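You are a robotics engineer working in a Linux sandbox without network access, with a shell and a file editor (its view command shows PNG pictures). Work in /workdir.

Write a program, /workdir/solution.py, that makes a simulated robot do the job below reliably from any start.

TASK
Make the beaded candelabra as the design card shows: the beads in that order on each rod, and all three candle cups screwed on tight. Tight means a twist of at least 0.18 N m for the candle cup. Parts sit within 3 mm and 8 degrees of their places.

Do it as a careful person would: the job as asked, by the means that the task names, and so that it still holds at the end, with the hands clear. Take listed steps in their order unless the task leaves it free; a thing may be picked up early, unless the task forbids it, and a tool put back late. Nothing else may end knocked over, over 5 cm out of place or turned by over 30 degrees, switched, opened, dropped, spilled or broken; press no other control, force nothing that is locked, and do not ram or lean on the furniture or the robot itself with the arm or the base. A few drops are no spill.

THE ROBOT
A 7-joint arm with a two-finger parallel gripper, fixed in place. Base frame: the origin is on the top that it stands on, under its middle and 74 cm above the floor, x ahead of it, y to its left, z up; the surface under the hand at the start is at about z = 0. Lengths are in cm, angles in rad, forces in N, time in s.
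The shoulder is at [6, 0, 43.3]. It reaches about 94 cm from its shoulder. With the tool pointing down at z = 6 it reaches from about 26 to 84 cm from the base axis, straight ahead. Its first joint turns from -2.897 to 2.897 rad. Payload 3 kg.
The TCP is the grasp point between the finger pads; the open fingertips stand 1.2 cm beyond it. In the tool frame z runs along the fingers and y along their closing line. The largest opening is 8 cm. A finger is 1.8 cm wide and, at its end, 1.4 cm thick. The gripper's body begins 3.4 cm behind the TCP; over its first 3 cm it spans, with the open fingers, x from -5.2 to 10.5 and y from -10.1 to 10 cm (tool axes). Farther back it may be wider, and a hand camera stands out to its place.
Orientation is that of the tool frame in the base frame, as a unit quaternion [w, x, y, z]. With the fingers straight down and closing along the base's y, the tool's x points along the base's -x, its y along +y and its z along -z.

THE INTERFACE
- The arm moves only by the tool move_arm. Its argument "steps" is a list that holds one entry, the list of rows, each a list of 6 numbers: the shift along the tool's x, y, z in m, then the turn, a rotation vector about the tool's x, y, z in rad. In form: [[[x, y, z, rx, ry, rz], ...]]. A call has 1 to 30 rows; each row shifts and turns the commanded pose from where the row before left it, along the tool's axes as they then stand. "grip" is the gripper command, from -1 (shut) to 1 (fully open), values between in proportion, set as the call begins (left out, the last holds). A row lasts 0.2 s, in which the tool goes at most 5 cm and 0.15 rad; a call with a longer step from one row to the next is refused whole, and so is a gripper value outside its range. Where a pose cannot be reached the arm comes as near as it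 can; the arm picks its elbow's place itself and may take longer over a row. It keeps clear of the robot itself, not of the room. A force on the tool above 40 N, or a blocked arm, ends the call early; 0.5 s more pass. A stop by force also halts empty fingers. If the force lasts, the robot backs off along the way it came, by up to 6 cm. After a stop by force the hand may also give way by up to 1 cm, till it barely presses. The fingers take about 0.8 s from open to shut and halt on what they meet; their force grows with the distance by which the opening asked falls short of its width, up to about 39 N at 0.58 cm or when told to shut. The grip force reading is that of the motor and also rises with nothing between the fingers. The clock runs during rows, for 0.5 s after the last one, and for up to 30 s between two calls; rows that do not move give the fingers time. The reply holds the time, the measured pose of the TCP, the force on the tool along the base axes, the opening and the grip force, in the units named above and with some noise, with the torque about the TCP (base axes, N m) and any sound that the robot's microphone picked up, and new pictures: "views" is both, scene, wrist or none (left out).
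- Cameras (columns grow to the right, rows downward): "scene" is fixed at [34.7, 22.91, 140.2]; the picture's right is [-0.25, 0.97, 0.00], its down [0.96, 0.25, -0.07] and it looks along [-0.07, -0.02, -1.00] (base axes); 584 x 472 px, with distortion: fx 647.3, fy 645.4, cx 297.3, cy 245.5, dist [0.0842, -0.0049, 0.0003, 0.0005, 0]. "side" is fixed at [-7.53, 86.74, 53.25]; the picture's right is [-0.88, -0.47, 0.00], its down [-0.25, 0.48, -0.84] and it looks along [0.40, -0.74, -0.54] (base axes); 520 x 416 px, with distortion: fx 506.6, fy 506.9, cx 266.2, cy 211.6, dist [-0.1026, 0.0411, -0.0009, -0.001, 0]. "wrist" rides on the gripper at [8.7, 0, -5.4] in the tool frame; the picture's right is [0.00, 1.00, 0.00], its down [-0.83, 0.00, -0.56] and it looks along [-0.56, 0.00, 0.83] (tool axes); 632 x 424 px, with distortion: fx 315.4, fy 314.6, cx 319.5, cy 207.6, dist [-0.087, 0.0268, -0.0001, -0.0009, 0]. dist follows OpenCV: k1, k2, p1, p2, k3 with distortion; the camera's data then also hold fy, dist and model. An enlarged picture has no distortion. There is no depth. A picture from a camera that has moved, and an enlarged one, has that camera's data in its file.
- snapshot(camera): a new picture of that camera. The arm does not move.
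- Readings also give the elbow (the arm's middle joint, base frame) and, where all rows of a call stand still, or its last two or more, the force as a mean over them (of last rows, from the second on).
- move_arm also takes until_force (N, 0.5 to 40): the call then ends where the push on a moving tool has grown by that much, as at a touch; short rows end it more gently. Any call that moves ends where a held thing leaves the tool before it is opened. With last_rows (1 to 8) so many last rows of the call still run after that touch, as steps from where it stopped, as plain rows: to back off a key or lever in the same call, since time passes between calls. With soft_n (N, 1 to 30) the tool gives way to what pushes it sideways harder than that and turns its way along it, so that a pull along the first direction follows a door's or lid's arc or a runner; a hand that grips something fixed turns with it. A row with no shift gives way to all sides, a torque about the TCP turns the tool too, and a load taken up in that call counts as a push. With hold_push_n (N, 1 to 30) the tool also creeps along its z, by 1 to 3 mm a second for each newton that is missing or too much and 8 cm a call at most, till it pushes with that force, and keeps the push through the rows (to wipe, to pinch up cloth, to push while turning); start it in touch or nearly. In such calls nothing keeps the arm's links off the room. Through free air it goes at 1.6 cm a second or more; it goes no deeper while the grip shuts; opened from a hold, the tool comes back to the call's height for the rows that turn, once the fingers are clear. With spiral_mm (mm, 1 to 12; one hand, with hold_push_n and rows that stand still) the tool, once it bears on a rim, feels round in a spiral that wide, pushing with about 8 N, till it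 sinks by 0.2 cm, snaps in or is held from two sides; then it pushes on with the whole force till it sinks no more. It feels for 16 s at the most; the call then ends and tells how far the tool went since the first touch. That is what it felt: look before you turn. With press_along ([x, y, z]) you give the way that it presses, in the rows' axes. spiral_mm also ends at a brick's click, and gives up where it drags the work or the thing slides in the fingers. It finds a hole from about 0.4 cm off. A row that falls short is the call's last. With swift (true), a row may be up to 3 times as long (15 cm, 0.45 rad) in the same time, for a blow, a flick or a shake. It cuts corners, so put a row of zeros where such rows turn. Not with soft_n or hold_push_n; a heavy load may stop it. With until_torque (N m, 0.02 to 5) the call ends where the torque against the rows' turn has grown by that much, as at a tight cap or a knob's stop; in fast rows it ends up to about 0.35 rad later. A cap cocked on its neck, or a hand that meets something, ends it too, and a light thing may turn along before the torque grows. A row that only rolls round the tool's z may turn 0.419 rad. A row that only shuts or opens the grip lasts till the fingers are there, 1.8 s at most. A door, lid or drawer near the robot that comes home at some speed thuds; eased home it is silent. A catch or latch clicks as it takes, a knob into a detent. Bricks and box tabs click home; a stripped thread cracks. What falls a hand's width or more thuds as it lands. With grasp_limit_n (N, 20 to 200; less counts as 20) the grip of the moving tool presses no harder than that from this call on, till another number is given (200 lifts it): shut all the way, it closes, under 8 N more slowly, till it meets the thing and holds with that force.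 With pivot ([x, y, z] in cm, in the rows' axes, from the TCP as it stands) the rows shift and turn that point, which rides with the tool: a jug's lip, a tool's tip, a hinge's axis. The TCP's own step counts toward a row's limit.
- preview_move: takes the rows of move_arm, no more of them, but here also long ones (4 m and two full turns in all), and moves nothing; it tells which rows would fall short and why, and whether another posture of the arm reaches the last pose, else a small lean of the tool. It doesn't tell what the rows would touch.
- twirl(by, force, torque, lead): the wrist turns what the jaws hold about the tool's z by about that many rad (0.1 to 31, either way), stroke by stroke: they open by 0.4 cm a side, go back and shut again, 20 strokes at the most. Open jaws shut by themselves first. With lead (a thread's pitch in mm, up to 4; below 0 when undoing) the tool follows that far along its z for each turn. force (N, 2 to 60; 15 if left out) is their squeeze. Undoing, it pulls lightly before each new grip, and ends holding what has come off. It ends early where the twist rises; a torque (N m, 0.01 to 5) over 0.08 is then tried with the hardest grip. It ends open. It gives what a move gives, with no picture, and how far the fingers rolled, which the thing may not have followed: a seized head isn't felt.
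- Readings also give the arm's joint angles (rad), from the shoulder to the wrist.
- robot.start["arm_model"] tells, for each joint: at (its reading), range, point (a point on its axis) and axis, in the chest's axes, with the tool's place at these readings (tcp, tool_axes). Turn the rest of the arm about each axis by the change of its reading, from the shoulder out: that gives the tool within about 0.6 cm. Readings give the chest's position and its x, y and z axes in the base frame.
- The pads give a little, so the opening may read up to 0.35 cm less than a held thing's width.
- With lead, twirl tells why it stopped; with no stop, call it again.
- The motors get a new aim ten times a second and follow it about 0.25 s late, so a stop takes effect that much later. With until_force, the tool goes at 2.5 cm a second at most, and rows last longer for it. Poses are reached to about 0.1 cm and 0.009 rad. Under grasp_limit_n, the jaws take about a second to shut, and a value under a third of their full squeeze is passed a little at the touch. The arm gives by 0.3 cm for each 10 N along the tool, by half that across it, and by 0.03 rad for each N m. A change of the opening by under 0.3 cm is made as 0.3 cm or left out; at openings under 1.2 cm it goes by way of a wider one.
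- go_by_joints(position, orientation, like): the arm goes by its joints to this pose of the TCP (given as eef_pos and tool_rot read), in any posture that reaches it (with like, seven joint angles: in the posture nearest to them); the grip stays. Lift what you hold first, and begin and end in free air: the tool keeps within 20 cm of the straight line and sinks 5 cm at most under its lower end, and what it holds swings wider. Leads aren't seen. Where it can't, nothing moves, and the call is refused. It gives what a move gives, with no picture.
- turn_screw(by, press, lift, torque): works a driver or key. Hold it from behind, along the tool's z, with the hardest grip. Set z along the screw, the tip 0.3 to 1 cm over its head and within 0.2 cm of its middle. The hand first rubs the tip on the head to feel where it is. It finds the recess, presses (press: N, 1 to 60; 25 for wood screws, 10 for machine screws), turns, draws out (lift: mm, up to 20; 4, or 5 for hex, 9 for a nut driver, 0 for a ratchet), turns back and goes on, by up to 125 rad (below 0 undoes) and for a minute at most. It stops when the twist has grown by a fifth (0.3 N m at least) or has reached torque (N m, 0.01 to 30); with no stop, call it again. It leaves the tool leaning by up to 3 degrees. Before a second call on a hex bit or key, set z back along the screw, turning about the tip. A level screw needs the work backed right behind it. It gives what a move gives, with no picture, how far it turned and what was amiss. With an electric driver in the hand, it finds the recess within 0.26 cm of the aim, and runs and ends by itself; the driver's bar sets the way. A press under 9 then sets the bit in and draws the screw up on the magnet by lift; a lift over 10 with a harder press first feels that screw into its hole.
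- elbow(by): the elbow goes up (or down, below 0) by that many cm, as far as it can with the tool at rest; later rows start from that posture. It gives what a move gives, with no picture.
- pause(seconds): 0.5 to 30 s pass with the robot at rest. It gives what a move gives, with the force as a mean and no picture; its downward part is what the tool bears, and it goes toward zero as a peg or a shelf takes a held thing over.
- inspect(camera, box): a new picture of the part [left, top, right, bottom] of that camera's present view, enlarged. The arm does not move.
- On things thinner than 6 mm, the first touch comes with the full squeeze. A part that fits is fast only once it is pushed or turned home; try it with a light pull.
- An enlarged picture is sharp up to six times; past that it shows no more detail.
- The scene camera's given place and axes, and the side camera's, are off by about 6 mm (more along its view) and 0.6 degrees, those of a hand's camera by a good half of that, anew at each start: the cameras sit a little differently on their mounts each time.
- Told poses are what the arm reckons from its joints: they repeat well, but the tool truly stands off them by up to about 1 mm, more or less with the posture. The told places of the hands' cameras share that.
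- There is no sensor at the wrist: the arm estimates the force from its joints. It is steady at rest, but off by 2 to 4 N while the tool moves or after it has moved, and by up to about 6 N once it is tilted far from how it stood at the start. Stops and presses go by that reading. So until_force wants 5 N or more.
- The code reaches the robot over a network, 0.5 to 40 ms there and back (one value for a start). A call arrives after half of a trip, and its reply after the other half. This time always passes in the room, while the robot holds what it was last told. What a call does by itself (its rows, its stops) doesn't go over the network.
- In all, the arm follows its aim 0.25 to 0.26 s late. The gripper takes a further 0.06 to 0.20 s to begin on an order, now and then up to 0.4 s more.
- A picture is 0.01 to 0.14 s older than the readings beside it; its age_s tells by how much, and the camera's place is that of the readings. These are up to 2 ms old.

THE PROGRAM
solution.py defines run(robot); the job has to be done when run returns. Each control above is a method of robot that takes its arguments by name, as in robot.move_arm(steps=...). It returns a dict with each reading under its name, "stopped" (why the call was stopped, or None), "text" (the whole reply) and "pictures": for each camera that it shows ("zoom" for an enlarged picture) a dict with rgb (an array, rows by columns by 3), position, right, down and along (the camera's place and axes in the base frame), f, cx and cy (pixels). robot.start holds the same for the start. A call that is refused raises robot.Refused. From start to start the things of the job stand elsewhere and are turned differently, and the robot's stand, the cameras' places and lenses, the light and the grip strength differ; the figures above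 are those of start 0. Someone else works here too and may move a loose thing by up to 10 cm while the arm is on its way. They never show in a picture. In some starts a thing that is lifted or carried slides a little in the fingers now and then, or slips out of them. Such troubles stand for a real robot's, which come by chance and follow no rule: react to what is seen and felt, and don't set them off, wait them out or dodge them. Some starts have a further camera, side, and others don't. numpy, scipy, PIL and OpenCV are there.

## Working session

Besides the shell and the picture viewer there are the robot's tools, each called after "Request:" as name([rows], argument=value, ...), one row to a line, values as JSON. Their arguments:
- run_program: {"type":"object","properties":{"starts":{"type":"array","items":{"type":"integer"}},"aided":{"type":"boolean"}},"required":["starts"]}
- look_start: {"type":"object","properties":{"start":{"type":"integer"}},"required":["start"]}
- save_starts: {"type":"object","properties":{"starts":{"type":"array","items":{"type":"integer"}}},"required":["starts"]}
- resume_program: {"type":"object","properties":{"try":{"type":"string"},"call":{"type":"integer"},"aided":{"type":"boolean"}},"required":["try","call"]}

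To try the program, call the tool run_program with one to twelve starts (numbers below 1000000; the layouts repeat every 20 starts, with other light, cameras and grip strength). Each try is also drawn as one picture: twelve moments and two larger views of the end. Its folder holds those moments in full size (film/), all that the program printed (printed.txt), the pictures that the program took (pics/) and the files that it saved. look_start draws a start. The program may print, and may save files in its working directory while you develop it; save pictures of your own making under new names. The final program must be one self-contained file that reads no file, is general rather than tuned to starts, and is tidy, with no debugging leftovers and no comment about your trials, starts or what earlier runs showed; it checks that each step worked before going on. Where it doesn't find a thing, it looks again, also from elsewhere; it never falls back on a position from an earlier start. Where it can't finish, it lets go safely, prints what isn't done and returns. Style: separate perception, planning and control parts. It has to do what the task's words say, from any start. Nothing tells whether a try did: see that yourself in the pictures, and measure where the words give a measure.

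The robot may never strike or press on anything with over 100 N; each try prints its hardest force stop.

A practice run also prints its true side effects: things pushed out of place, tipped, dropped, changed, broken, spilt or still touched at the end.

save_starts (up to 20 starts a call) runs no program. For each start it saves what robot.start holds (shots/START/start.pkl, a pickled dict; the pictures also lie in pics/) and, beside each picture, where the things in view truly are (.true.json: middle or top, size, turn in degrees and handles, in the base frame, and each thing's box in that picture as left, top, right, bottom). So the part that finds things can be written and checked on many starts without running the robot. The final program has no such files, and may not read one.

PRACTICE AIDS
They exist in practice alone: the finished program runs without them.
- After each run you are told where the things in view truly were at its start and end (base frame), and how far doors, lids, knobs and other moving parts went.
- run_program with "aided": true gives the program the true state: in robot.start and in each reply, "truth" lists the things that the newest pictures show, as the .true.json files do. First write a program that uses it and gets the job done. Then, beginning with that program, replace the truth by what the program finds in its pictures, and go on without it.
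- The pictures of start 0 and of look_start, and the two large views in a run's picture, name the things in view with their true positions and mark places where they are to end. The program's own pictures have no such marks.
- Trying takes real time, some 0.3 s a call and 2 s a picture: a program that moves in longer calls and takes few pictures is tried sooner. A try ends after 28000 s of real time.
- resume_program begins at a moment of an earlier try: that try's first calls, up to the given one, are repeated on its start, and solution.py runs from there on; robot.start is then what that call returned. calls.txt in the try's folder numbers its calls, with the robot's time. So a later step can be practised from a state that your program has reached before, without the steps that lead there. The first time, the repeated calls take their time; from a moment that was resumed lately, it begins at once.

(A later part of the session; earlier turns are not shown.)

```bash
cd /workdir && cat src/50_plans.py
```

```text
BEAD_PITCHES = np.radians([-36, -24, -12, -6, 0, 6, 12, 24, 36])    # how the tool may lean against a hole
CUP_PITCHES = np.radians([-18, -12, -6, 0, 6, 12, 18])
OPENING_MARGIN = 0.45
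HOPELESS = 25.0                         # the cost of a step for which there is no plan
HALF_STROKE = 0.55                      # how far the hand turns either way while it screws a cup on
ROD_VIEWS = np.array([[0, -3.0, 7.5], [0, 1.5, 5.5]])       # where the camera sights a tip, in the tool frame


def pitches_for(kind):
    return CUP_PITCHES if kind == "cup" else BEAD_PITCHES


@dataclass
class Hold:
    """How a part sits between the fingers, in the tool frame. The axis points toward the wrist."""
    kind: str
    centre: np.ndarray
    axis: np.ndarray

    @property
    def threadable(self):
        return angle_between(self.axis, -TOOL_Z) < pitches_for(self.kind)[-1] + 0.12 and abs(self.axis[1]) < 0.35

    @property
    def mouth(self):
        """The lower end of its hole."""
        return self.centre - SHAPES[self.kind].below * self.axis

    @staticmethod
    def pitched(kind, pitch):
        return Hold(kind, 0.7 * TOOL_Z, np.array([np.sin(pitch), 0, -np.cos(pitch)]))

    @staticmethod
    def of(kind, pose, centre, axis):
        axis = axis @ pose.axes
        return Hold(kind, pose.to_tool(centre), -axis if kind != "cup" and axis[2] > 0 else axis)


@dataclass
class Plan:
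    """A pose to come down to from above, and the joint angles with which to set out."""
    pose: Pose
    joints: np.ndarray = None
    cost: float = 0.0
    shift: np.ndarray = None        # for a slide: how far the hand goes on from there


def crowding(room, least, ample):
    """A cost that grows from nothing at ample room and is infinite below the least."""
    return np.where(room < least, np.inf, 3 * ramp(room, ample, least) ** 2)


def posture_costs(world, joints):
    """How awkward rows of joint angles are."""
    margin = np.minimum(joints - JOINT_LOW, JOINT_HIGH - joints)
    return (crowding(margin, 0.02, np.array([0.3, 0.3, 0.3, 0.1, 0.3, 0.2, 0.8])).sum(1) / 2
            + crowding(world.link_room(joints), -1.0, 3.0) + 1.5 * crowding(shoulder_room(joints), 0.0, 3.5)
            + crowding(forward_kinematics(joints).elbows[:, 2], 35, 60)
            + 0.35 * np.abs(joints[:, 2]) + 0.2 * np.abs(joints[:, 4]))


def choose_posture(world, pose, now, refused, height):
    """The best joint angles above a pose from which the arm can sink to it, and their cost."""
    low, high = inverse_kinematics(pose), inverse_kinematics(pose.raised_to(max(height, world.transit_height)))
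    if not len(low) or not len(high):
        return None, np.inf
    change = np.abs(high[:, None] - low)[..., [0, 2, 4, 5, 6]].sum(-1)
    costs = np.min(posture_costs(world, low) + 0.2 * change + np.where(change > 3.5, np.inf, 0), 1)
    costs += 0.5 * posture_costs(world, high) + 0.04 * np.abs(high - now).sum(1)
    for plan in refused:
        if plan.joints is not None and np.linalg.norm(plan.pose.position - pose.position) < 4:
            costs += 1.5 * ramp(np.abs(high - plan.joints)[:, :5].max(1), 1.0, 0.3)
    return high[np.argmin(costs)], costs.min()


def best_plan(world, positions, axes, costs, opening, target, now, refused, height=0.0):
    """The cheapest of many poses, counting the room for the hand and the posture of the arm."""
    for plan in refused:
        near = np.linalg.norm(positions - plan.pose.position, axis=1) < 3
        costs = costs + near * ramp(turn_between(axes, plan.pose.axes), 0.6, 0.15) * (4 if plan.joints is None else 0.7)
    order = np.argsort(costs)
    best, postures, bound = Plan(None, None, np.inf), {}, np.inf
    for batch in np.array_split(order, np.arange(300, len(order), 300)):
        if not costs[batch[0]] < bound:
            break
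        beside, below, by_edge = world.finger_room(positions[batch], axes[batch], opening, target)
        totals = costs[batch] + crowding(beside, 0.08, 0.9) + 0.15 * crowding(below, 0.08, 0.5) + 2 * (by_edge < 0)
        batch, totals = batch[totals < bound], totals[totals < bound]
        if len(batch):
            totals += crowding(world.body_room(positions[batch], axes[batch]), 0.3, 2.2)
        for i in np.argsort(totals):
            if not totals[i] < bound:
                break
            pose = Pose(positions[batch[i]], axes[batch[i]])
            key = np.rint(np.append(pose.axes * 6, pose.position / 4)).astype(int).tobytes()
            if key not in postures:
                postures[key] = choose_posture(world, pose, now, refused, height)
            joints, cost = postures[key]
            if totals[i] + cost < best.cost:
                best = Plan(pose, joints, totals[i] + cost)
            bound = best.cost - 0.3 - 0.7 * min(min(c for _, c in postures.values()), 3)
    return best if best.pose else None


def with_least_slack(world, slacks, planner):
    """The plan that enters the clutter's hull no further than it must."""
    for slack in slacks:
        plan = planner(world.with_slack(slack))
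        if plan:
            return replace(plan, cost=plan.cost + 2 * slack)
    return None


def grasp_frames(part):
    """Tool axes that close on a part across its hole or, where it lies on its side, any way."""
    level = unit(np.cross(part.axis, UP)) if part.axis[2] < 0.9995 else TOOL_X
    spin = np.radians(np.arange(0, 360, 5))
    closing = turn(np.outer(spin, part.axis)) @ level
    if part.kind in ("teal", "green") and part.axis[2] < 0.9:
        closing = np.concatenate([closing, turn(np.outer(spin[::2], UP)) @ level])
    if part.kind == "blue" and part.axis[2] < 0.35:
        closing = np.concatenate([closing, [part.axis, -part.axis]])
    closing = closing[np.abs(closing[:, 2]) < 0.45]
    steepest = unit(closing * closing[:, 2:] - UP)
    along_hole = np.arctan2(np.cross(steepest, closing) @ part.axis, -steepest @ part.axis)
    leans = np.column_stack([np.tile(np.radians(np.arange(-55, 56, 5)), (len(closing), 1)), along_hole])[..., None]
    z = np.cos(leans) * steepest[:, None] + np.sin(leans) * np.cross(closing, steepest)[:, None]
    y = np.broadcast_to(closing[:, None], z.shape)
    frames = np.stack([np.cross(y, z), y, z], -1).reshape(-1, 3, 3)
    return frames[frames[:, 2, 2] < -0.5]


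def grasp_opening(kind):
    return 2 * (max(SHAPES[kind].radius, SHAPES[kind].above) + OPENING_MARGIN)


def plan_grasp(world, part, onward, now, refused, like=None):
    """The best way to grip a part: at best so that it can be threaded at once, at the costs `onward`."""
    shape, axes, pitches = SHAPES[part.kind], grasp_frames(part), pitches_for(part.kind)
    held = part.axis @ axes
    if part.kind != "cup":
        held *= -np.sign(held[:, 2:] + 1e-9)
    pitch, skew = np.arctan2(held[:, 0], -held[:, 2]), np.abs(held[:, 1])
    direct = (np.abs(pitch) < pitches[-1] + 0.05) & (skew < 0.1)
    rights_itself = (pitch > np.radians(-42)) & (pitch < np.radians(66)) & (skew < 0.25)
    detour = np.where(rights_itself, 4, 9) if part.axis[2] < 0.9995 else 7
    costs = np.where(direct, np.interp(pitch, pitches, onward - onward.min()), detour) + 5 * np.minimum(pitch ** 2, 0.5)
    costs += 6 * (skew > 0.7)
    costs += 1.5 * (1 + axes[:, 2, 2]) + 8 * axes[:, 2, 1] ** 2
    costs += ramp(pitch, -0.15, -0.5) * direct      # leaning that way hides the hole from the camera
    if like:
        costs += np.minimum(4 * turn_between(axes, like.axes), 1.5)
    if part.kind == "cup":
        contacts = np.zeros((1, 3))
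        costs[np.abs(pitch) > 0.55] = np.inf
    else:
        depths = [d for d in (0.35, 0.6, 0.75, 0.85, 0.95) if d + shape.above > 1.25]
        contacts = np.array([[x, 0, z] for x in (0, -0.3, 0.3, -0.55, 0.55) for z in depths])
    positions = part.centre + 0.6 * part.axis * (part.kind == "cup") - np.einsum("nij,cj->nci", axes, contacts)
    costs = costs[:, None] + 5 * contacts[:, 0] ** 2 + 0.6 * (contacts[:, 2] - contacts[:, 2].min())
    costs += 3 * (contacts[:, 2] > 0.9)
    return with_least_slack(world, (0, 0.8, 2, 4), lambda roomier: best_plan(
        roomier, positions.reshape(-1, 3), np.repeat(axes, len(contacts), 0), costs.ravel(),
        grasp_opening(part.kind), part, now, refused))


def grasp_cost(world, part, now):
    """How awkward it would be to grip a bead that lay so."""
    plan = plan_grasp(world, part, np.zeros(len(BEAD_PITCHES)), now, [])
    return min(plan.cost, HOPELESS) if plan else HOPELESS


def headings(count):
    """Level unit vectors, evenly all the way round."""
    return turn(np.outer(np.arange(count) * 2 * np.pi / count, UP)) @ TOOL_X


def all_round(axes, step):
    """Tool axes turned about the upright in steps of so many degrees."""
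    return (turn(np.outer(np.radians(np.arange(0, 360, step)), UP))[:, None] @ axes).reshape(-1, 3, 3)


def leaning(pitches):
    return DOWN @ turn(np.outer(pitches, TOOL_Y))


def plan_look(world, point, now, refused):
    """A pose at the height of transit in which the tool points at a place."""
    axes = all_round(leaning(np.radians([0, 15, -15, 30, -30])), 20)
    positions = point + axes[..., 2] * (world.transit_height + 1 - point[2]) / axes[:, 2:, 2]
    return best_plan(world.with_slack(2), positions, axes, 10 * (1 + axes[:, 2, 2]), 4.0, None, now, refused)


def slide_goals(world, part, now):
    """The shifts along which a bead is free to slide, each with the cost of gripping it at their end."""
    shape, level = SHAPES[part.kind], world.floor(part.centre, -0.3)
    room, goals = min(world.distance(part.centre[None])[0], shape.widest + 0.3), []
    for shift in np.concatenate([length * headings(16) for length in (3.0, 6.0)]):
        track = part.centre + np.linspace(0.3, 1, 6)[:, None] * shift
        floors = world.floor(track, 0.9)
        if world.distance(track).min() >= room and floors.max() <= level and floors[-1] == world.floor(track[-1], -1):
            end = Part(part.kind, np.append(track[-1, :2], floors[-1] + shape.below))
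            goals.append((shift, grasp_cost(world, end, now) + 0.2 * np.linalg.norm(shift)))
    return sorted(goals, key=lambda goal: goal[1])[:8]


def plan_slide(world, part, goals, now, refused):
    """The pose in which the shut fingers bear on a bead, with the shift that takes it to a better place."""
    leans = np.radians([[roll, pitch, 0] for roll in (0, 12, -12, 24, -24) for pitch in range(-50, 51, 10)])
    axes = all_round(DOWN @ turn(leans), 15)
    lowest = FINGER_REACH * TOOL_Z - np.sign(axes[:, 2].round(1)) * [0.9, 1.4, 0]
    positions = part.centre + SHAPES[part.kind].depth(part.axis[2]) * UP - np.einsum("nij,nj->ni", axes, lowest)

    def cheapest(roomier):
        plans = []
        for shift, cost in goals:
            costs = (cost + 15 * (1 + axes[:, 2, 2]) + crowding(roomier.body_room(positions + shift, axes), 0.3, 2.2)
                     + crowding(roomier.finger_room(positions + shift, axes, 0.0)[0], 0.08, 0.9))
            plan = best_plan(roomier, positions, axes, costs, 0.0, None, now, refused)
            if plan and len(inverse_kinematics(plan.pose.moved(shift))):
                plans.append(replace(plan, shift=shift))
        return min(plans, key=lambda plan: plan.cost, default=None)

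    return with_least_slack(world, (0, 0.8, 2), cheapest)


def upright_frames(hold, step):
    """Tool axes, all the way round, with which a held part stands upright."""
    return all_round(DOWN @ turn_onto(hold.axis, -TOOL_Z), step)


def sweep_costs(world, positions, axes):
    """The cost of the room that the hand has at both ends of a screwing stroke."""
    return sum(crowding(world.body_room(positions, turn(side * 1.1 * HALF_STROKE * UP) @ axes), 0.3, 2.2) / 2
               for side in (-1, 1))


def plan_threading(world, rod, hold, now, refused):
    """The pose in which to let go of a part on a rod."""
    deepest = min(rod.bare - 0.15, 2.6) if hold.kind != "cup" else rod.bare
    depths = np.array([d for d in (deepest, 1.8, 1.1) if d <= deepest])
    axes = upright_frames(hold, 7.5)
    positions = (rod.tip - axes @ hold.mouth)[:, None] - depths[:, None] * UP
    costs = np.tile(0.6 * (deepest - depths), len(axes))
    for tip in ROD_VIEWS:
        costs += np.repeat(crowding(world.body_room(rod.tip - axes @ tip, axes), 0.3, 1.5), len(depths))
    positions, axes = positions.reshape(-1, 3), np.repeat(axes, len(depths), 0)
    if hold.kind == "cup":
        costs += sweep_costs(world, positions, axes)
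    return best_plan(world, positions, axes, costs, grasp_opening(hold.kind), rod, now, refused,
                     rod.tip[2] + ROD_VIEWS[0, 2])


def onward_costs(world, rod, now, refused):
    """For each pitch at which the rod's next part may be held: the cost of threading it."""
    kind = rod.top_part.kind
    plans = [plan_threading(world, rod, Hold.pitched(kind, pitch), now, refused) for pitch in pitches_for(kind)]
    return np.array([min(plan.cost, HOPELESS) if plan else HOPELESS for plan in plans])


def plan_turning(world, rod, grip, now, refused):
    """The pose about which the hand turns to screw a cup on."""
    axes = all_round(leaning(CUP_PITCHES), 10)
    positions = np.tile(rod.top_part.centre + grip.height * UP, (len(axes), 1))
    costs = 30 * (1 + axes[:, 2, 2]) + sweep_costs(world, positions, axes)
    return best_plan(world, positions, axes, costs, grip.opening, rod, now, refused)


def free_spots(world, near, count):
    """Level places on or near the mats with room round them, the best first."""
    xy = GRID[::8, ::8].reshape(-1, 2)
    xy = xy[(world.floor(xy, 3.0) == world.floor(xy, -3.0)) & (world.floor(xy, 12.0) > 0)]
    spots = np.column_stack([xy, world.floor(xy)])
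    ring = np.concatenate([r * spread_directions(24)[:12] for r in (1.0, 4.0, 8.0)]) + UP
    reach = np.linalg.norm(xy - SHOULDER[:2], axis=1)
    costs = (3 * np.mean(ramp(world.distance(spots[:, None] + ring), 4, 0), 1) + 3 * ramp(np.abs(reach - 44), 8, 30)
             + crowding(world.distance(spots + UP), 3.0, 4.0) + 0.015 * np.linalg.norm(xy - near[:2], axis=1)
             + 0.7 * (spots[:, 2] == 0) + 9 * (spots[:, 2] > MAT_TOP))
    chosen = []
    while len(chosen) < count and costs.min() < np.inf:
        chosen.append((spots[np.argmin(costs)], costs.min()))
        costs[np.linalg.norm(spots - chosen[-1][0], axis=1) < 5] = np.inf
    return chosen


def plan_set_down(world, hold, near, now, refused):
    """The pose in which to put a part on a free spot: upright or else lying so that the next grip can right it."""
    frames = np.concatenate([all_round(leaning(np.radians(np.arange(-30, 56, 2.5))), 15), upright_frames(hold, 15)])
    shape, axes = SHAPES[hold.kind], frames @ hold.axis
    tilt = axis_gap(hold.kind, axes, UP)
    fingertips = (finger_points(3.0) @ np.swapaxes(frames, 1, 2))[..., 2].min(1)
    offsets = -frames @ hold.centre
    offsets[:, 2] = np.maximum(offsets[:, 2] + shape.depth(axes[:, 2]), 0.12 - fingertips)
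    spots = free_spots(world, near, 6)

    def cheapest(costs_at):
        return best_plan(world, np.concatenate([spot + offsets for spot, _ in spots]),
                         np.tile(frames, (len(spots), 1, 1)),
                         np.concatenate([costs_at(spot) + cost + 1 + frames[:, 2, 2] for spot, cost in spots]),
                         grasp_opening(hold.kind), None, now, refused)

    def standing(_):
        return np.where(tilt < 0.38, 25 * tilt ** 2, np.inf)

    def lying(spot):
        ways = headings(12)[:6]
        regrip = np.array([grasp_cost(world, Part(hold.kind, spot + shape.widest * UP, axis=way), now)
                           if hold.kind == "blue" else 0.0 for way in ways])
        return regrip[np.argmax(np.abs(axes @ ways.T), 1)] + 4 * np.abs(np.pi / 2 - tilt)

    return cheapest(standing) or cheapest(lying) if spots else None


def path_clearance(world, positions, axes):
    """The least room that the hand and a load in it have along a path."""
    return np.min([world.body_room(positions, axes), *world.finger_room(positions, axes, 4.0),
                   world.distance(positions + 2 * axes[..., 2])])


def nearest_posture(pose, like):
    joints = inverse_kinematics(pose, 240)
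    return joints[np.argmin(np.sum((joints - like) ** 2, 1))] if len(joints) else None


def joint_path(stops, step):
    """Joint angles from the first stop through the others, with no joint turning more than a step between two."""
    legs = zip(stops, stops[1:])
    return np.concatenate([np.linspace(a, b, int(np.abs(b - a).max() / step) + 2)[1:] for a, b in legs])


def posture_above(pose, joints, height):
    """The joint angles after a straight rise to a height, or None if the arm cannot follow all the way."""
    for level in np.append(np.arange(pose.position[2], height, 3.0)[1:], height):
        joints = nearest_posture(pose.raised_to(level), joints)
        if joints is None or shoulder_room(joints[None])[0] < -0.5:
            return None
    return joints


def plan_transit(world, start, now, goal, joints):
    """The poses above start and goal between which the joints can turn freely, and the angles on the way."""
    best = None
    for rise, unfold in ((0, 0), (0, 0.25), (3, 0), (3, 0.45), (6, 0), (6, 0.25), (10, 0), (14, 0), (18, 0)):
        height = world.transit_height + rise
        first, last = posture_above(start, now, height), posture_above(goal, joints, height)
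        if first is None or last is None:
            continue
        stops = [(first + last) / 2 - unfold * np.eye(7)[3]] * bool(unfold) + [last]
        path = joint_path([first, *stops], 0.1)
        positions, axes = forward_kinematics(path)[:2]
        over_base = world.base.outside(positions[:, :2]) < 18
        room = min(path_clearance(world, positions, axes), world.link_room(path).min() + 1.5,
                   shoulder_room(path).min() + 0.5,
                   np.min(positions[over_base, 2] - world.transit_height + 3.5, initial=9))
        if best is None or room > best[0] + 0.3:
            best = room, start.raised_to(height), goal.raised_to(height), stops
        if room > 2.4:
            break
    return best[1:] if best else (start.raised_to(world.transit_height), goal, [joints])


def survey_poses():
    """Two arcs of places from which the hand camera sees the whole table."""
    arcs = [(a, 22, 0, 14) for a in range(-80, 101, 15)] + [(a, 46, np.pi, 19) for a in range(100, -81, -20)]
    for azimuth, reach, facing, pitch in arcs:
        heading = turn(UP * np.radians(azimuth))
        axes = heading @ turn(UP * facing) @ turn(TOOL_Y * np.radians(pitch)) @ DOWN
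        yield Pose(SHOULDER + heading @ [reach, 0, -1.3] - axes @ CAMERA_PLACE, axes)
```

```bash
cd /workdir && cat src/60_arm.py; sed -n 1,250p src/70_job.py
```

```text
# ======================================================================================
# Control
# ======================================================================================

STILL = [0.0] * 6
FAST_TURN = 0.145       # rad a row
TOUCH_N, SLIDE_N, BUMP_N, STRAIN_N = 6, 7, 9, 14
LIGHT_GRIP_N, HARD_GRIP_N = 20, 200


class Setback(Exception):
    """A step did not work. The job goes on after a fresh look at the table."""


class Arm:
    """The robot's controls in terms of poses. Rows start from the commanded pose, kept in `aim`."""

    def __init__(self, robot):
        self.robot, self.reading = robot, robot.start
        self.aim, self.shut = self.pose, False

    @property
    def pose(self):
        turned = Rotation.from_quat(np.roll(self.reading["tool_rot"], -1))
        return Pose(np.array(self.reading["eef_pos"], float), turned.as_matrix())

    @property
    def joints(self):
        return np.array(self.reading["joint angles"], float)

    @property
    def holding(self):
        return self.shut and self.reading["finger_gap"] > 0.5

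    def run(self, rows, **options):
        try:
            self.reading = self.robot.move_arm(steps=[rows], **options)
        except self.robot.Refused as refusal:
            raise Setback(f"a move was refused: {refusal}") from refusal
        return not self.reading["stopped"]

    @staticmethod
    def rows(start, goal, step, angle=0.1):
        shift = goal.position - start.position
        spin = Rotation.from_matrix(start.axes.T @ goal.axes).as_rotvec()
        count = int(max(1, np.ceil(np.linalg.norm(shift) / step), np.ceil(np.linalg.norm(spin) / angle)))
        return [[*map(float, shift @ start.axes @ turn(spin * i / count) / count / 100), *map(float, spin / count)]
                for i in range(count)]

    def can_reach(self, *poses):
        """Whether straight moves lead through these poses."""
        rows = [row for a, b in zip((self.aim, *poses), poses) for row in self.rows(a, b, 20)]
        return len(rows) <= 30 and "would fall short" not in self.robot.preview_move(steps=[rows])

    def move(self, goal, step=3.0, angle=0.1, **options):
        """Goes straight to a pose, by `step` cm and `angle` rad a row. Tells whether it got there."""
        start, rows = self.aim, self.rows(self.aim, goal, step, angle)
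        arrived = all(self.run(rows[i:i + 30], **options) for i in range(0, len(rows), 30))
        if not arrived:
            way = unit(goal.position - start.position)
            on_line = start.moved(way * ((self.pose.position - start.position) @ way))
            goal = on_line if "row's line" in self.reading["stopped"] else self.pose
        self.take_aim(goal)
        return arrived

    def take_aim(self, expected):
        pose = self.pose
        near = np.linalg.norm(pose.position - expected.position) < 0.35
        self.aim = expected if near and turn_between(pose.axes, expected.axes) < 0.03 else pose

    def creep(self, goal, way, halts):
        """Comes up to a pose from the side `way`, taking out the arm's own error at each halt."""
        correction = np.zeros(3)
        for distance in halts:
            wanted = goal.moved(distance * way)
            if not self.move(wanted.moved(correction), 0.5 if distance > 1.0 else 0.2, until_force=TOUCH_N):
                return False
            correction = self.aim.position - self.pose.position
        return True

    def swing(self, goal, stops):
        """Goes to a pose by turning the joints evenly from stop to stop. Tells whether it got there."""
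        path = joint_path([self.joints, *stops], 0.8)
        poses = [*map(Pose, *forward_kinematics(path)[:2])][:-1] + [goal]
        for pose, like in zip(poses, path):
            try:
                self.reading = self.robot.go_by_joints(
                    position=pose.position.tolist(), like=like.tolist(),
                    orientation=np.roll(Rotation.from_matrix(pose.axes).as_quat(), 1).tolist())
            except self.robot.Refused:
                return False
            self.take_aim(pose)
            if self.reading["stopped"]:
                return False
        return True

    def settle(self):
        self.run([STILL])

    def open(self, opening):
        self.shut = False
        self.run([STILL], grip=float(min(opening / 4 - 1, 1)))

    def close(self, force=LIGHT_GRIP_N):
        self.shut = True
        self.run([STILL], grip=-1, grasp_limit_n=force)

    def screw(self, angle, **options):
        """Turns along the thread. Returns how far it got."""
        start = self.aim
        goal = start.spun(angle).moved(-angle * THREAD_PITCH / (2 * np.pi) * UP)
        self.move(goal, angle=FAST_TURN, until_force=STRAIN_N, **options)
        return turn_between(start.axes, self.aim.axes)

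    def twist_after(self, angle):
        """Turns a short step along the thread and reads the twist."""
        self.screw(angle)
        return self.reading["moment"][2]

    def wring(self, angle, torque, idle):
        """Turns in short steps till the twist is that much over its idle reading. Returns the most it met."""
        twists, most = [0.0] * 4, 0.0
        for _ in range(int(angle / 0.07)):
            twists.append(self.twist_after(0.07) - idle)
            most = max(most, np.mean(twists[-4:]))
            if self.reading["stopped"]:
                return 0.0
            if most > torque:
                break
        return most


class Camera:
    """The hand camera, with its colours and its mount as learnt from the first pictures."""

    def __init__(self, arm):
        self.arm, self.palette, self.mount = arm, None, np.zeros(6)
        self.last = self.last_pose = None

    def picture(self):
        self.arm.settle()
        self.last, self.last_pose = self.arm.robot.snapshot(camera="wrist")["pictures"]["wrist"], self.arm.pose
        return self.last

    def box(self, point, radius):
        """The part of the present view that shows a ball, or None if it is out of view."""
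        view, point = View(self.last, self.mount), self.last_pose.to_base(self.arm.pose.to_tool(point))
        if view.depth(point) < 0.6 * np.linalg.norm(point - view.origin):
            return None
        pixel, half = view.project(point), max(radius * view.focal[0] / view.depth(point), 35)
        size, halves = np.array(view.rgb.shape[1::-1]) - 1, np.array([1.5, 1]) * half
        if np.any(pixel < 0.6 * half) or np.any(pixel > size - 0.6 * half):
            return None
        corner = np.clip(pixel - halves, 0, np.maximum(size - 2 * halves, 0))
        return [*corner.tolist(), *np.minimum(corner + 2 * halves, size).tolist()]

    def zoom(self, point, radius, kind=None):
        """An enlarged picture of a place, made ready for fitting."""
        self.arm.settle()
        box = self.box(point, radius)
        if box is None:
            raise Setback("the place to look at is out of view")
        view = View(self.arm.robot.inspect(camera="wrist", box=box)["pictures"]["zoom"], self.mount)
        return Evidence(view, point, self.palette.classes(view.rgb)[kind] if kind else None)


ALL_AXES = spread_directions(500)
SURE_SPOT, SURE_PART, SURE_STACKED, SURE_ROD = 0.45, 0.8, 1.0, 0.2      # least scores at which a thing counts as seen
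PROBES = 0.13 * np.array([[0, 0, 0], [1, 0, 0], [-1, 0, 0], [0, 1, 0], [0, -1, 0]])     # where to feel for a hole
SLIDE_ABOVE = {"gold": 9, "purple": 9, "blue": 40, "teal": 40, "green": 40}     # grasp costs; only flat beads slide well
SEAT_TORQUE, LEAST_TORQUE, AIMED_TORQUE = 0.2, 0.3, 0.36        # in N m; 0.18 counts as tight
FULL_TURN = 2 * np.pi * CUP_TRAVEL / THREAD_PITCH
MOST_SETBACKS, MOST_STROKES = 16, 45


class Job:
    def __init__(self, robot):
        self.arm = Arm(robot)
        self.camera = Camera(self.arm)
        self.world = self.hold = self.plan = None
        self.rods = [Rod(name, design, np.array([0, 0, tip]))
                     for name, design, tip in zip(("first outer", "middle", "second outer"), DESIGN, ROD_TIPS)]
        self.trouble = []       # places where a part was not found or not got
        self.refused = []       # plans that have failed; without joint angles where the pose itself was at fault
        self.unchecked = None   # a rod that may have got a part which has not been seen on it

    # ---------------------------------------------------------------- the order of work

    def work(self):
        """Beads first, then cups; the outer rods before the middle one, which is taller."""
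        rods = [self.rods[i] for i in (0, 2, 1)]
        for _ in range(MOST_SETBACKS):
            try:
                self.let_go()
                self.survey()
                if self.unchecked:
                    self.count_top_part(self.unchecked)
                    self.unchecked = None
                for rod in rods:
                    while rod.beads < len(rod.design):
                        self.add_part(rod)
                for rod in rods:
                    if not rod.has_cup:
                        self.add_part(rod)
                    if not rod.tight:
                        self.tighten(rod)
                return
            except (Setback, ValueError) as setback:
                print("Setback:", setback)
                self.give_up_plan()

    def left_to_do(self):
        for rod in self.rods:
            if rod.beads < len(rod.design):
                yield f"the {rod.name} rod lacks the beads {', '.join(rod.design[rod.beads:])}"
            if not rod.tight:
                yield f"the cup of the {rod.name} rod is not {'tight' if rod.has_cup else 'on'}"

    def let_go(self):
        """Puts down what is held and lifts the empty hand clear."""
        for _ in range(3):
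            if self.arm.holding and self.hold:
                try:
                    self.set_down()
                except (Setback, ValueError) as setback:
                    print("Setback:", setback)
                    self.give_up_plan()
        if self.arm.shut:
            self.arm.open(self.arm.reading["finger_gap"] + 1)
        self.hold = None
        self.arm.move(self.arm.aim.raised_to(ROD_TIPS[1] + 7))
        self.leave_shoulder()
        self.arm.move(self.arm.aim.raised_to(30))

    # ---------------------------------------------------------------- getting about

    def check_hold(self):
        if self.hold and not self.arm.holding:
            kind, self.hold = self.hold.kind, None
            raise Setback(f"the {kind} part has left the fingers")

    def go(self, pose):
        """A straight move through free air, which feels its way where it is low."""
        low = min(pose.position[2], self.arm.aim.position[2]) < self.world.transit_height - 0.5
        arrived = self.arm.move(pose, 2.0, **({"until_force": BUMP_N} if low else {}))
        self.check_hold()
        if not arrived:
            raise Setback("the hand was stopped on its way: " + self.arm.reading["stopped"])

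    def lift(self, height=0.0):
        """Goes straight up to the height of transit, feeling its way at first."""
        self.go(self.arm.aim.moved(2.5 * UP))
        self.arm.move(self.arm.aim.raised_to(max(height, self.world.transit_height)))
        self.check_hold()

    def leave_shoulder(self):
        """Moves a lifted hand outward if the wrist is so near the shoulder that the joints may not turn freely."""
        if shoulder_room(self.arm.joints[None])[0] < 1.5:
            outward = unit((self.arm.aim.position - SHOULDER) * [1, 1, 0])
            self.arm.move(self.arm.aim.moved(3 * outward), until_force=BUMP_N)

    def come_to(self, plan, pose):
        """Brings the hand to a pose from which a plan's pose is in reach. Tells whether it could."""
        arm = self.arm
        if np.linalg.norm((pose.position - arm.aim.position)[:2]) < 10 and turn_between(pose.axes, arm.aim.axes) < 0.45:
            share = np.linspace(0, 1, 8)[1:, None]
            spin = Rotation.from_matrix(arm.aim.axes.T @ pose.axes).as_rotvec()
            room = path_clearance(self.world, arm.aim.position + share * (pose.position - arm.aim.position),
                                  arm.aim.axes @ turn(share * spin))
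            if room > 0.3 and arm.can_reach(pose, plan.pose):
                self.go(pose)
                return True
        first, last, stops = plan_transit(self.world, arm.aim, arm.joints, pose, plan.joints)
        arm.move(first)
        self.leave_shoulder()
        self.check_hold()
        arrived = arm.swing(last, stops)
        self.check_hold()
        if not arrived or not arm.can_reach(pose, plan.pose):
            return False
        self.go(pose)
        return True

    def approach(self, planner, station):
        """Plans and goes to the plan's station; plans anew where the arm cannot follow. Returns the pose planned."""
        for _ in range(8):
            self.plan = planner(self.arm.joints, self.refused)
            if self.plan is None:
                break
            if self.come_to(self.plan, station(self.plan.pose)):
                return self.plan.pose
            self.refused.append(self.plan)
        return None

    def give_up_plan(self):
        """Makes the planner shun the pose that it chose last."""
        if self.plan:
            self.refused.append(Plan(self.plan.pose))

    def look_at(self, point, radius, kind):
        """An enlarged picture from where the hand is or, if the place is out of its view, from above."""
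        if self.camera.box(point, radius) is None:
            self.approach(partial(plan_look, self.world, point), lambda pose: pose)
        return self.camera.zoom(point, radius, kind)

    # ---------------------------------------------------------------- finding things

    def survey(self):
        """Looks over the whole table and makes a new model of it."""
        self.arm.open(8)
        pictures = []
        for pose in survey_poses():
            joints = inverse_kinematics(pose)
            if self.arm.swing(pose, [joints[np.argmin(np.abs(joints[:, [2, 4]]).sum(1))]]):
                pictures.append(self.camera.picture())
        if len(pictures) < 10:
            raise Setback("the arm could not look over the table")
        self.world = self.interpret(pictures)

    def interpret(self, pictures):
        camera = self.camera
        camera.palette = Palette([p["rgb"] for p in pictures])
        camera.mount, points = calibrate(pictures, camera.palette)
        survey = Survey([View(p, camera.mount) for p in pictures], camera.palette)
        felts = find_slabs(survey, FELT_SIZE, MAT_TOP, 2)
        base, = find_slabs(survey, BASE_SIZE, BASE_TOP, 1, felts)
        if self.world and base.along @ self.world.base.along < 0:
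            base.yaw += np.pi
        for rod, place in zip(self.rods, ROD_PLACES):
            rod.tip[:2] = base.centre + place * base.along
        card = find_card(points)
        parts = self.likely_parts(find_parts(survey, base, felts, card))
        mats = [replace(felt, size=MAT_SIZE) for felt in felts]
        return World(base, mats, card, map_clutter(survey, [base, *felts], parts, card), parts, self.rods)

    def troubles_at(self, part):
        return sum(np.linalg.norm((part.centre - place)[:2]) < 1.5 for place in self.trouble)

    def likely_parts(self, spots):
        """The clear spots, and as many doubtful ones as it takes to make up the numbers."""
        wanted = [kind for rod in self.rods for kind in rod.design[rod.beads:] + ("cup",) * (not rod.has_cup)]
        parts = []
        for spot in spots:
            lacking = sum(p.kind == spot.kind for p in parts) < wanted.count(spot.kind)
            if spot.score > SURE_SPOT or lacking and not self.troubles_at(spot):
                parts.append(spot)
        return parts

    def examine(self, part, evidence):
        """Takes one more close picture of a part and finds its pose on the last two."""
        span = 0.4 if evidence else 0.9
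        evidence.append(self.look_at(part.centre, SHAPES[part.kind].widest + span + 0.5, part.kind))
        fit = fit_part(part.kind, evidence[-2:], part.centre, ALL_AXES[:None if part.kind == "cup" else 250], span)
        if fit.score < SURE_PART:
            raise Setback(f"the {part.kind} part is not where it was")
        part.centre, part.axis = fit.centre, fit.axis if part.kind == "cup" else fit.axis * np.sign(fit.axis[2])
        upright = angle_between(part.axis, UP) < 0.12
        if upright:
            part.axis = UP
        (low, high), seen = self.world.resting_heights(part), part.centre[2]
        if seen < high + 0.35:
            height = (low if seen < (low + high) / 2 else high) if upright else np.clip(seen, low, high)
            part.centre = triangulate(fit.sightings, height)

    def examine_hold(self):
        """Finds how the held part sits now."""
        hold, pose = self.hold, self.arm.pose
        centre, axis = pose.to_base(hold.centre), pose.axes @ hold.axis
        evidence = [self.camera.zoom(centre, SHAPES[hold.kind].widest + 0.9, hold.kind)]
        self.check_hold()
        fit = fit_part(hold.kind, evidence, centre, ALL_AXES[angle_between(ALL_AXES, axis) < 1.6], 0.6, axis)
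        if fit.score < SURE_PART:
            raise Setback(f"the {hold.kind} part cannot be made out between the fingers")
        self.hold = Hold.of(hold.kind, self.arm.pose, fit.centre_near(centre), fit.axis)

    def find_tip(self, rod, axes):
        """A rod's tip as sighted from two sides, or None if it does not stand out from there."""
        sightings = []
        for view, span in zip(ROD_VIEWS, (0.7, 0.35)):
            if sightings:
                self.go(Pose(rod.tip - axes @ view, axes))
            sighting, score = fit_rod(self.camera.zoom(rod.tip - 0.6 * UP, span + 1.1), rod, span)
            if score < SURE_ROD:
                return None
            sightings.append(sighting)
            tip = triangulate(sightings, rod.tip[2], 1.0)
            rod.tip[:2] = tip[:2]
        return tip

    # ---------------------------------------------------------------- taking and leaving

    def fetch(self, rod):
        """Ends holding the rod's next part so that it can go on the rod."""
        kind = rod.top_part.kind
        parts = [p for p in self.world.parts if p.kind == kind]
        if not parts:
            raise Setback(f"no {kind} part is to be seen")
        part = min(parts, key=lambda p: 30 * self.troubles_at(p) + self.world.base.outside(p.centre[:2]))
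        onward = onward_costs(self.world, rod, self.arm.joints, self.refused)
        for last_chance in (False, False, False, False, True):
            try:
                self.pick(part, onward)
            except Setback:
                self.trouble.append(part.centre)
                raise
            self.examine_hold()
            if self.hold.threadable:
                plan = plan_threading(self.world, rod, self.hold, self.arm.joints, self.refused)
                if plan and (last_chance or plan.cost < onward.min() + 6):
                    return
            part = self.set_down()
        raise Setback(f"the {kind} part cannot be held so that it goes on the {rod.name} rod")

    def glance(self, part, onward):
        """Looks at a part from the height of transit. Returns the pictures taken."""
        world, evidence = self.world, []
```

```bash
cd /workdir && sed -n 250,500p src/70_job.py; cat dev/debug.py
```

```text
        world, evidence = self.world, []

        def planner(now, refused):
            return plan_grasp(world, part, onward, now, refused) or plan_look(world, part.centre, now, refused)

        self.arm.open(grasp_opening(part.kind))
        self.approach(planner, lambda pose: pose.drawn_back_to(world.transit_height))
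        self.examine(part, evidence)
        return evidence

    def close_in(self, part, onward, evidence):
        """Looks at a part from close by and ends just above the grasp that it returns, if there is one."""
        def planner(now, refused):
            return plan_grasp(self.world, part, onward, now, refused, self.arm.aim)

        self.arm.open(grasp_opening(part.kind))
        for _ in range(4):
            if not self.approach(planner, lambda pose: pose.moved(4.5 * UP)):
                break
            self.examine(part, evidence)
            plan = planner(self.arm.joints, self.refused)
            if plan and turn_between(plan.pose.axes, self.arm.aim.axes) < 0.2:
                return plan.pose
        return None

    def grip(self, part, grasp):
        """Sinks to a grasp and shuts the fingers. Tells whether they came up with the part."""
        arm, closing = self.arm, grasp.axes[:, 1]
        way = unit(UP - closing * closing[2])
        if not arm.creep(grasp, way, (3.2, 1.1, 0.0)):
            arm.move(arm.aim.moved(0.1 * way))
        hold = Hold.of(part.kind, arm.pose, part.centre, part.axis)
        if np.linalg.norm(arm.pose.position - grasp.position) < 0.5 and hold.centre[2] < FINGER_REACH - 0.12:
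            arm.close()
            hold.centre[1] = 0
            arm.move(arm.aim.moved(1.5 * way), 0.5)
            if arm.holding:
                self.hold = hold
                self.world.parts.remove(part)
                self.lift()
                return True
            arm.open(grasp_opening(part.kind))
        self.give_up_plan()
        arm.move(arm.aim.moved(4 * way))
        return False

    def slide(self, part, worth):
        """Draws a bead under the fingertips to a better place, if that costs less than it is worth."""
        arm, world = self.arm, self.world.without(part)
        goals = slide_goals(world, part, arm.joints)

        def planner(now, refused):
            plan = plan_slide(world, part, goals, now, refused)
            return plan if plan and plan.cost < worth else None

        touch = self.approach(planner, lambda pose: pose.moved(3 * UP))
        if touch is None:
            return False
        arm.open(0)
        arm.creep(touch, UP, (1.1, 0.0))
        start = arm.pose.position
        arm.move(arm.aim.moved(self.plan.shift), 0.25, hold_push_n=SLIDE_N, press_along=(-UP @ touch.axes).tolist())
        place = part.centre + arm.pose.position - start
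        part.centre, part.axis = np.append(place[:2], world.floor(place) + SHAPES[part.kind].below), UP
        arm.move(arm.aim.moved(UP), 0.5)
        self.lift()
        return True

    def pick(self, part, onward):
        """Takes a part up. A bead that is hard to grip where it lies is first slid to a better place."""
        misses = slides = 0
        while misses < 3:
            evidence = self.glance(part, onward)
            plan = plan_grasp(self.world, part, onward, self.arm.joints, self.refused)
            cost = plan.cost if plan and misses < 2 else np.inf
            if cost > SLIDE_ABOVE.get(part.kind, np.inf) and slides < 2 and self.slide(part, cost - 2):
                slides += 1
                continue
            grasp = self.close_in(part, onward, evidence)
            if grasp and self.grip(part, grasp):
                return
            misses += 1 if plan else 3
        raise Setback(f"the fingers do not get hold of the {part.kind} part")

    def set_down(self):
        """Puts the held part on a free spot and returns it as a loose part."""
        arm, hold = self.arm, self.hold
        place = self.approach(partial(plan_set_down, self.world, hold, arm.aim.position),
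                              lambda pose: pose.moved(3 * UP))
        if place is None:
            raise Setback(f"there is no way to put the {hold.kind} part down")
        arm.creep(place, UP, (1.1, 0.0))
        self.check_hold()
        centre = arm.pose.to_base(hold.centre)
        part = Part(hold.kind, np.append(centre[:2], self.world.floor(centre) + SHAPES[hold.kind].below))
        self.release(hold.kind)
        self.world.parts.append(part)
        return part

    def release(self, kind, height=0.0):
        self.arm.open(grasp_opening(kind) + 0.3)
        self.hold = None
        self.lift(height)

    # ---------------------------------------------------------------- at the rods

    def line_up(self, rod):
        """Measures the rod and the held part. Returns the pose with the hole on the tip, and the depth to go."""
        for _ in range(4):
            end = self.approach(partial(plan_threading, self.world, rod, self.hold),
                                lambda pose: Pose(rod.tip - pose.axes @ ROD_VIEWS[0], pose.axes))
            if end is None:
                raise Setback(f"there is no way to reach the {rod.name} rod")
            depth, tip = rod.tip[2] - end.to_base(self.hold.mouth)[2], self.find_tip(rod, end.axes)
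            if tip is None:
                self.give_up_plan()
                continue
            self.examine_hold()
            if not self.hold.threadable:
                raise Setback(f"the {self.hold.kind} part has turned in the fingers")
            if angle_between(end.axes @ self.hold.axis, UP) < 0.12:
                axes = turn_onto(end.axes @ self.hold.axis, UP) @ end.axes
                return Pose(tip - axes @ self.hold.mouth, axes), depth
        raise Setback(f"the {self.hold.kind} part cannot be lined up with the {rod.name} rod")

    def put_on_rod(self, rod):
        """Lowers the held part till the rod is so deep in its hole that it stays on."""
        arm, enough = self.arm, 0.3 if self.hold.kind == "cup" else 0.5
        for _ in range(3):
            onto, depth = self.line_up(rod)
            for probe in PROBES @ onto.axes.T * [1, 1, 0]:
                self.go(onto.moved(probe + 2.5 * UP))
                arm.creep(onto.moved(probe), UP, (1.5, 0.5, -depth))
                self.check_hold()
                if onto.position[2] - arm.pose.position[2] > enough:
                    return
            self.go(arm.aim.moved(4 * UP))
            self.give_up_plan()
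        raise Setback(f"the {self.hold.kind} part does not go on the {rod.name} rod")

    def see_top_part(self, rod):
        """The rod's next bead, or its cup, if it is seen upright in its place."""
        part = rod.top_part
        fit = fit_part(part.kind, [self.look_at(part.centre, SHAPES[part.kind].widest + 0.8, part.kind)],
                       part.centre, UP[None], 0.5)
        if fit.score > SURE_STACKED and abs(fit.centre[2] - part.centre[2]) < 0.7:
            return Part(part.kind, triangulate(fit.sightings, part.centre[2]), fit.score, fit.axis)
        return None

    def count_top_part(self, rod):
        part = self.see_top_part(rod)
        if part and part.kind == "cup":
            rod.has_cup = True
        elif part:
            rod.beads += 1
        return bool(part)

    def add_part(self, rod):
        """Threads the rod's next bead or, after the last, starts its cup on the thread."""
        kind = rod.top_part.kind
        self.fetch(rod)
        self.unchecked = rod
        self.put_on_rod(rod)
        if kind == "cup":
            self.hold, self.unchecked, rod.has_cup = None, None, True
            rod.turned += self.arm.screw(HALF_STROKE)
        self.release(kind, rod.tip[2] + 6)
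        if kind != "cup" and not self.count_top_part(rod):
            raise Setback(f"the {kind} bead is not to be seen on the {rod.name} rod")
        self.unchecked = None
        self.refused = [plan for plan in self.refused if plan.joints is not None][-6:]

    # ---------------------------------------------------------------- screwing the cups on

    def reach_cup(self, rod):
        """Lowers the open fingers round the rod's cup. Returns the grip and the pose about which they turn."""
        arm = self.arm
        for grip in [BY_RIM] * 3 * bool(rod.seated) + [BY_SOCKET] * 5:      # the rim gives more leverage
            arm.open(grip.opening + 0.3)
            pose = self.approach(partial(plan_turning, self.world, rod, grip), lambda pose: pose.moved(4.5 * UP))
            if pose is None:
                continue
            cup = self.see_top_part(rod)
            if cup is None:
                rod.has_cup, rod.seated, self.unchecked = False, False, rod
                raise Setback(f"the cup is not to be seen on the {rod.name} rod")
            rod.tip[:2] = cup.centre[:2]
            middle = Pose(cup.centre + grip.height * UP, pose.axes)
            if arm.can_reach(middle, *self.stroke(middle)) and arm.creep(middle, UP, (3.0, 0.0)):
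                return grip, arm.aim
            self.refused.append(self.plan)
            self.lift()
        raise Setback(f"there is no room to turn the {rod.name} cup")

    @staticmethod
    def stroke(middle):
        return middle.spun(-HALF_STROKE), middle.spun(HALF_STROKE)

    def turn_cup(self, rod, grip, middle):
        """One stroke: with a light grip till the cup meets the beads, then with the hardest."""
        arm, (first, last) = self.arm, self.stroke(middle)
        arm.move(first, angle=FAST_TURN, until_force=BUMP_N)
        idle = np.mean([arm.twist_after(0.03) for _ in range(5)]) if rod.seated else None
        start, pull = arm.aim, -arm.pose.position
        arm.close(HARD_GRIP_N if rod.seated else LIGHT_GRIP_N)
        pull += arm.pose.position
        if not arm.holding:
            raise Setback(f"the {rod.name} cup is not between the fingers")
        if rod.seated:
            twist = arm.wring(turn_between(start.axes, last.axes), AIMED_TORQUE, idle)
            rod.stiff_strokes += twist > SEAT_TORQUE
            rod.tight = twist > LEAST_TORQUE or rod.stiff_strokes > 3       # a weak grip slips short of the aim
        else:
            arm.screw(turn_between(start.axes, last.axes), until_torque=SEAT_TORQUE)
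        rod.turned += turn_between(start.axes, arm.aim.axes)
        rod.seated |= rod.turned > FULL_TURN - (4 if "torque" in (arm.reading["stopped"] or "") else 0)
        pull += arm.pose.position
        arm.open(grip.opening)
        middle.position[:2] += 0.6 * (pull - arm.pose.position)[:2]     # the cup draws the hand onto its axis

    def tighten(self, rod):
        arm, middle = self.arm, None
        for _ in range(MOST_STROKES):
            if middle is None:
                (grip, middle), posture, seated = self.reach_cup(rod), arm.joints, rod.seated
            self.turn_cup(rod, grip, middle)
            drifted = np.abs(arm.joints - posture)[:6].max() > 0.8
            if rod.tight:
                self.lift(rod.tip[2] + 7)
                return
            if rod.seated != seated or drifted or not arm.can_reach(*self.stroke(middle)):
                self.go(arm.aim.moved(3.5 * UP))
                middle = None
        raise Setback(f"the {rod.name} cup does not get tight")


def run(robot):
    job = Job(robot)
    job.work()
    job.let_go()
    undone = list(job.left_to_do())
    print("Not done: " + "; ".join(undone) if undone else "The candelabra is complete.")


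# ---- development only ----
import pickle, time, functools, traceback
np.set_printoptions(precision=2, suppress=True, linewidth=200)
DBG = dict(n=0, calls=0, job=None)
def say(*a):
    j = DBG['job']; print('[%d %.0fs]' % (DBG['calls'], j.arm.reading['clock']), *a)
def wrap(owner, name, after=None, before=None):
    f = owner[name] if isinstance(owner, dict) else getattr(owner, name)
    def g(*a, **k):
        pre = before(*a, **k) if before else None
        t = time.process_time(); r = f(*a, **k); DBG['dt'] = time.process_time() - t; DBG['pre'] = pre
        if after: after(r, *a, **k)
        return r
    if isinstance(owner, dict): owner[name] = g
    else: setattr(owner, name, g)
G = globals()
def keep(tag, **d):
    DBG['n'] += 1; name = 'd%03d_%s.pkl' % (DBG['n'], tag); pickle.dump(d, open(name, 'wb')); return name[:4]
def pack(e):
    v = e.view; return dict(origin=v.origin, axes=v.axes, focal=v.focal, centre=v.centre, png=cv2.imencode('.jpg', v.rgb, [1, 97, cv2.IMWRITE_JPEG_SAMPLING_FACTOR, 0x111111])[1])
def _fit(r, kind, ev, guess, axes, span, likely=None):
    j = DBG['job']
    n = keep('fit', kind=kind, views=[pack(e) for e in ev], guess=guess, axes=axes, span=span, cast=j.camera.palette.cast, centre=r.centre, axis=r.axis, sightings=r.sightings, pose=(j.arm.pose.position, j.arm.pose.axes), held=j.arm.holding, gap=j.arm.reading['finger_gap'], score=r.score)
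    say(n, 'fit', kind, 'n%d' % len(ev), 'c', r.centre, 'd', r.centre - guess, 'ax', r.axis, 'sc %.2f' % r.score, '%.1fs' % DBG['dt'])
wrap(G, 'fit_part', _fit)
def _rod(r, e, rod, span):
    n = keep('rod', views=[pack(e)], tip=rod.tip.copy(), beads=rod.beads, design=rod.design, span=span, found=r[0][1])
    say(n, 'rod', triangulate([r[0]], rod.tip[2], 1.), 'sc %.2f' % r[1], 'free', triangulate([DBG.get('ls', r[0]), r[0]], None, 1.) if span < .5 else ''); DBG['ls'] = r[0]
wrap(G, 'fit_rod', _rod)
def _plan(name):
    def h(r, world, *a, **k):
        if DBG.get('quiet'): return
        if r is None: say(name, 'NONE', '%.1fs' % DBG['dt']); return
        A = r.pose.axes
        say(name, r.pose.position, 'yaw %.0f pitch %.0f roll %.0f' % tuple(np.degrees([np.arctan2(-A[0, 1], A[1, 1]), np.arcsin(A[2, 0]), np.arcsin(A[2, 1])])), 'cost %.1f' % r.cost, 'q', r.joints.round(1), '%.1fs' % DBG['dt'])
    wrap(G, name, h)
for _n in ('plan_grasp', 'plan_threading', 'plan_set_down', 'plan_look', 'plan_turning', 'plan_slide'): _plan(_n)
def _hold(r, j):
    say('hold', j.hold.centre, j.hold.axis, 'was', DBG['pre'].centre, DBG['pre'].axis, 'gap', j.arm.reading['finger_gap'])
wrap(Job, 'examine_hold', _hold, lambda j: j.hold)
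def _creep(r, arm, goal, way, halts):
    say('creep', r, 'left', arm.pose.position - goal.position, 'of %.2f' % halts[-1], 'F', arm.reading['ft_force'], 'tilt %.3f' % turn_between(arm.pose.axes, goal.axes))
wrap(Arm, 'creep', _creep)
wrap(Job, 'turn_cup', lambda r, j, rod, g, m: say('stroke %.1f' % rod.turned, rod.seated, rod.tight, m.position, j.arm.joints.round(1), 'F', DBG.get('F')))
wrap(Arm, 'screw', lambda r, arm, *a, **k: DBG.update(F=(arm.reading['ft_force'], arm.reading['moment'][2], arm.reading['gripper_force'], (arm.reading['stopped'] or '')[17:35])))
wrap(Arm, 'twist_after', lambda r, arm, a: DBG.setdefault('tw', []).append(r))
wrap(Arm, 'wring', lambda r, arm, a, t, idle: (say('WRING %.2f' % r, 'idle %.2f' % idle, np.array(DBG['tw']) - idle), DBG['tw'].clear()))
wrap(G, 'grasp_cost', lambda r, *a: DBG.update(quiet=0), lambda *a: DBG.update(quiet=1))
wrap(Job, 'slide', lambda r, j, p, w: say('SLID', r, 'worth %.1f' % w, DBG.pop('from'), '->', p.centre), lambda j, p, w: DBG.update({'from': p.centre.copy()}))
wrap(Job, 'fetch', before=lambda j, rod: say('==== fetch', rod.top_part.kind, rod.name))
wrap(G, 'onward_costs', lambda r, *a: (DBG.update(quiet=0), say('onward', r.round(1))), lambda *a: DBG.update(quiet=1))
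def _int(r, j, pics):
    say('base', r.base.centre, '%.1f' % np.degrees(r.base.yaw), 'sc %.2f' % r.base.score, 'mount', j.camera.mount, ' '.join('%s(%.0f,%.0f)%.2f' % (p.kind, *p.centre[:2], p.score) for p in r.parts), '%.1fs' % DBG['dt'])
wrap(Job, 'interpret', _int, lambda j, pics: keep('survey', pics=[dict(p) for p in pics]))
class Spy:
    def __init__(s, r): s.r = r; s.start = r.start; s.Refused = r.Refused
    def __getattr__(s, n):
        def f(**k):
            try: r = getattr(s.r, n)(**k)
            except s.r.Refused as e:
                DBG['calls'] += 1; say('REFUSED', n, str(e)[:200]); raise
            DBG['calls'] += 1
            odd = [t for t in r['text'].split('\n') if not t.startswith(('clock', 'eef_pos', 'tool_rot', 'ft_force', 'moment', 'finger_gap', 'gripper_force', 'joint', 'elbow', 'chest', 'mean force', 'every row', 'fingers rolled', 'strokes', 'stops so far', 'hardest press'))]
            if n not in ('snapshot', 'inspect', 'twirl') and odd and 'changed by as much' not in odd[0] and 'torque grew' not in odd[0]: say('!!', n, r.get('eef_pos'), r.get('ft_force'), r.get('finger_gap'), [o[:230] for o in odd])
            return r
        return f
wrap(Job, '__init__', lambda r, j, robot: DBG.update(job=j))
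_print = print
def print(*a):
    if a[0] == 'Setback:':
        _print('[%d %.0fs]' % (DBG['calls'], DBG['job'].arm.reading['clock']), end=' ')
        if not isinstance(a[1], Setback): _print(traceback.format_exc())
    _print(*a)
_run = run
def run(robot):
    try: _run(Spy(robot))
    except Exception: print(traceback.format_exc())
    print(' ' * 2000 + 'END')
```

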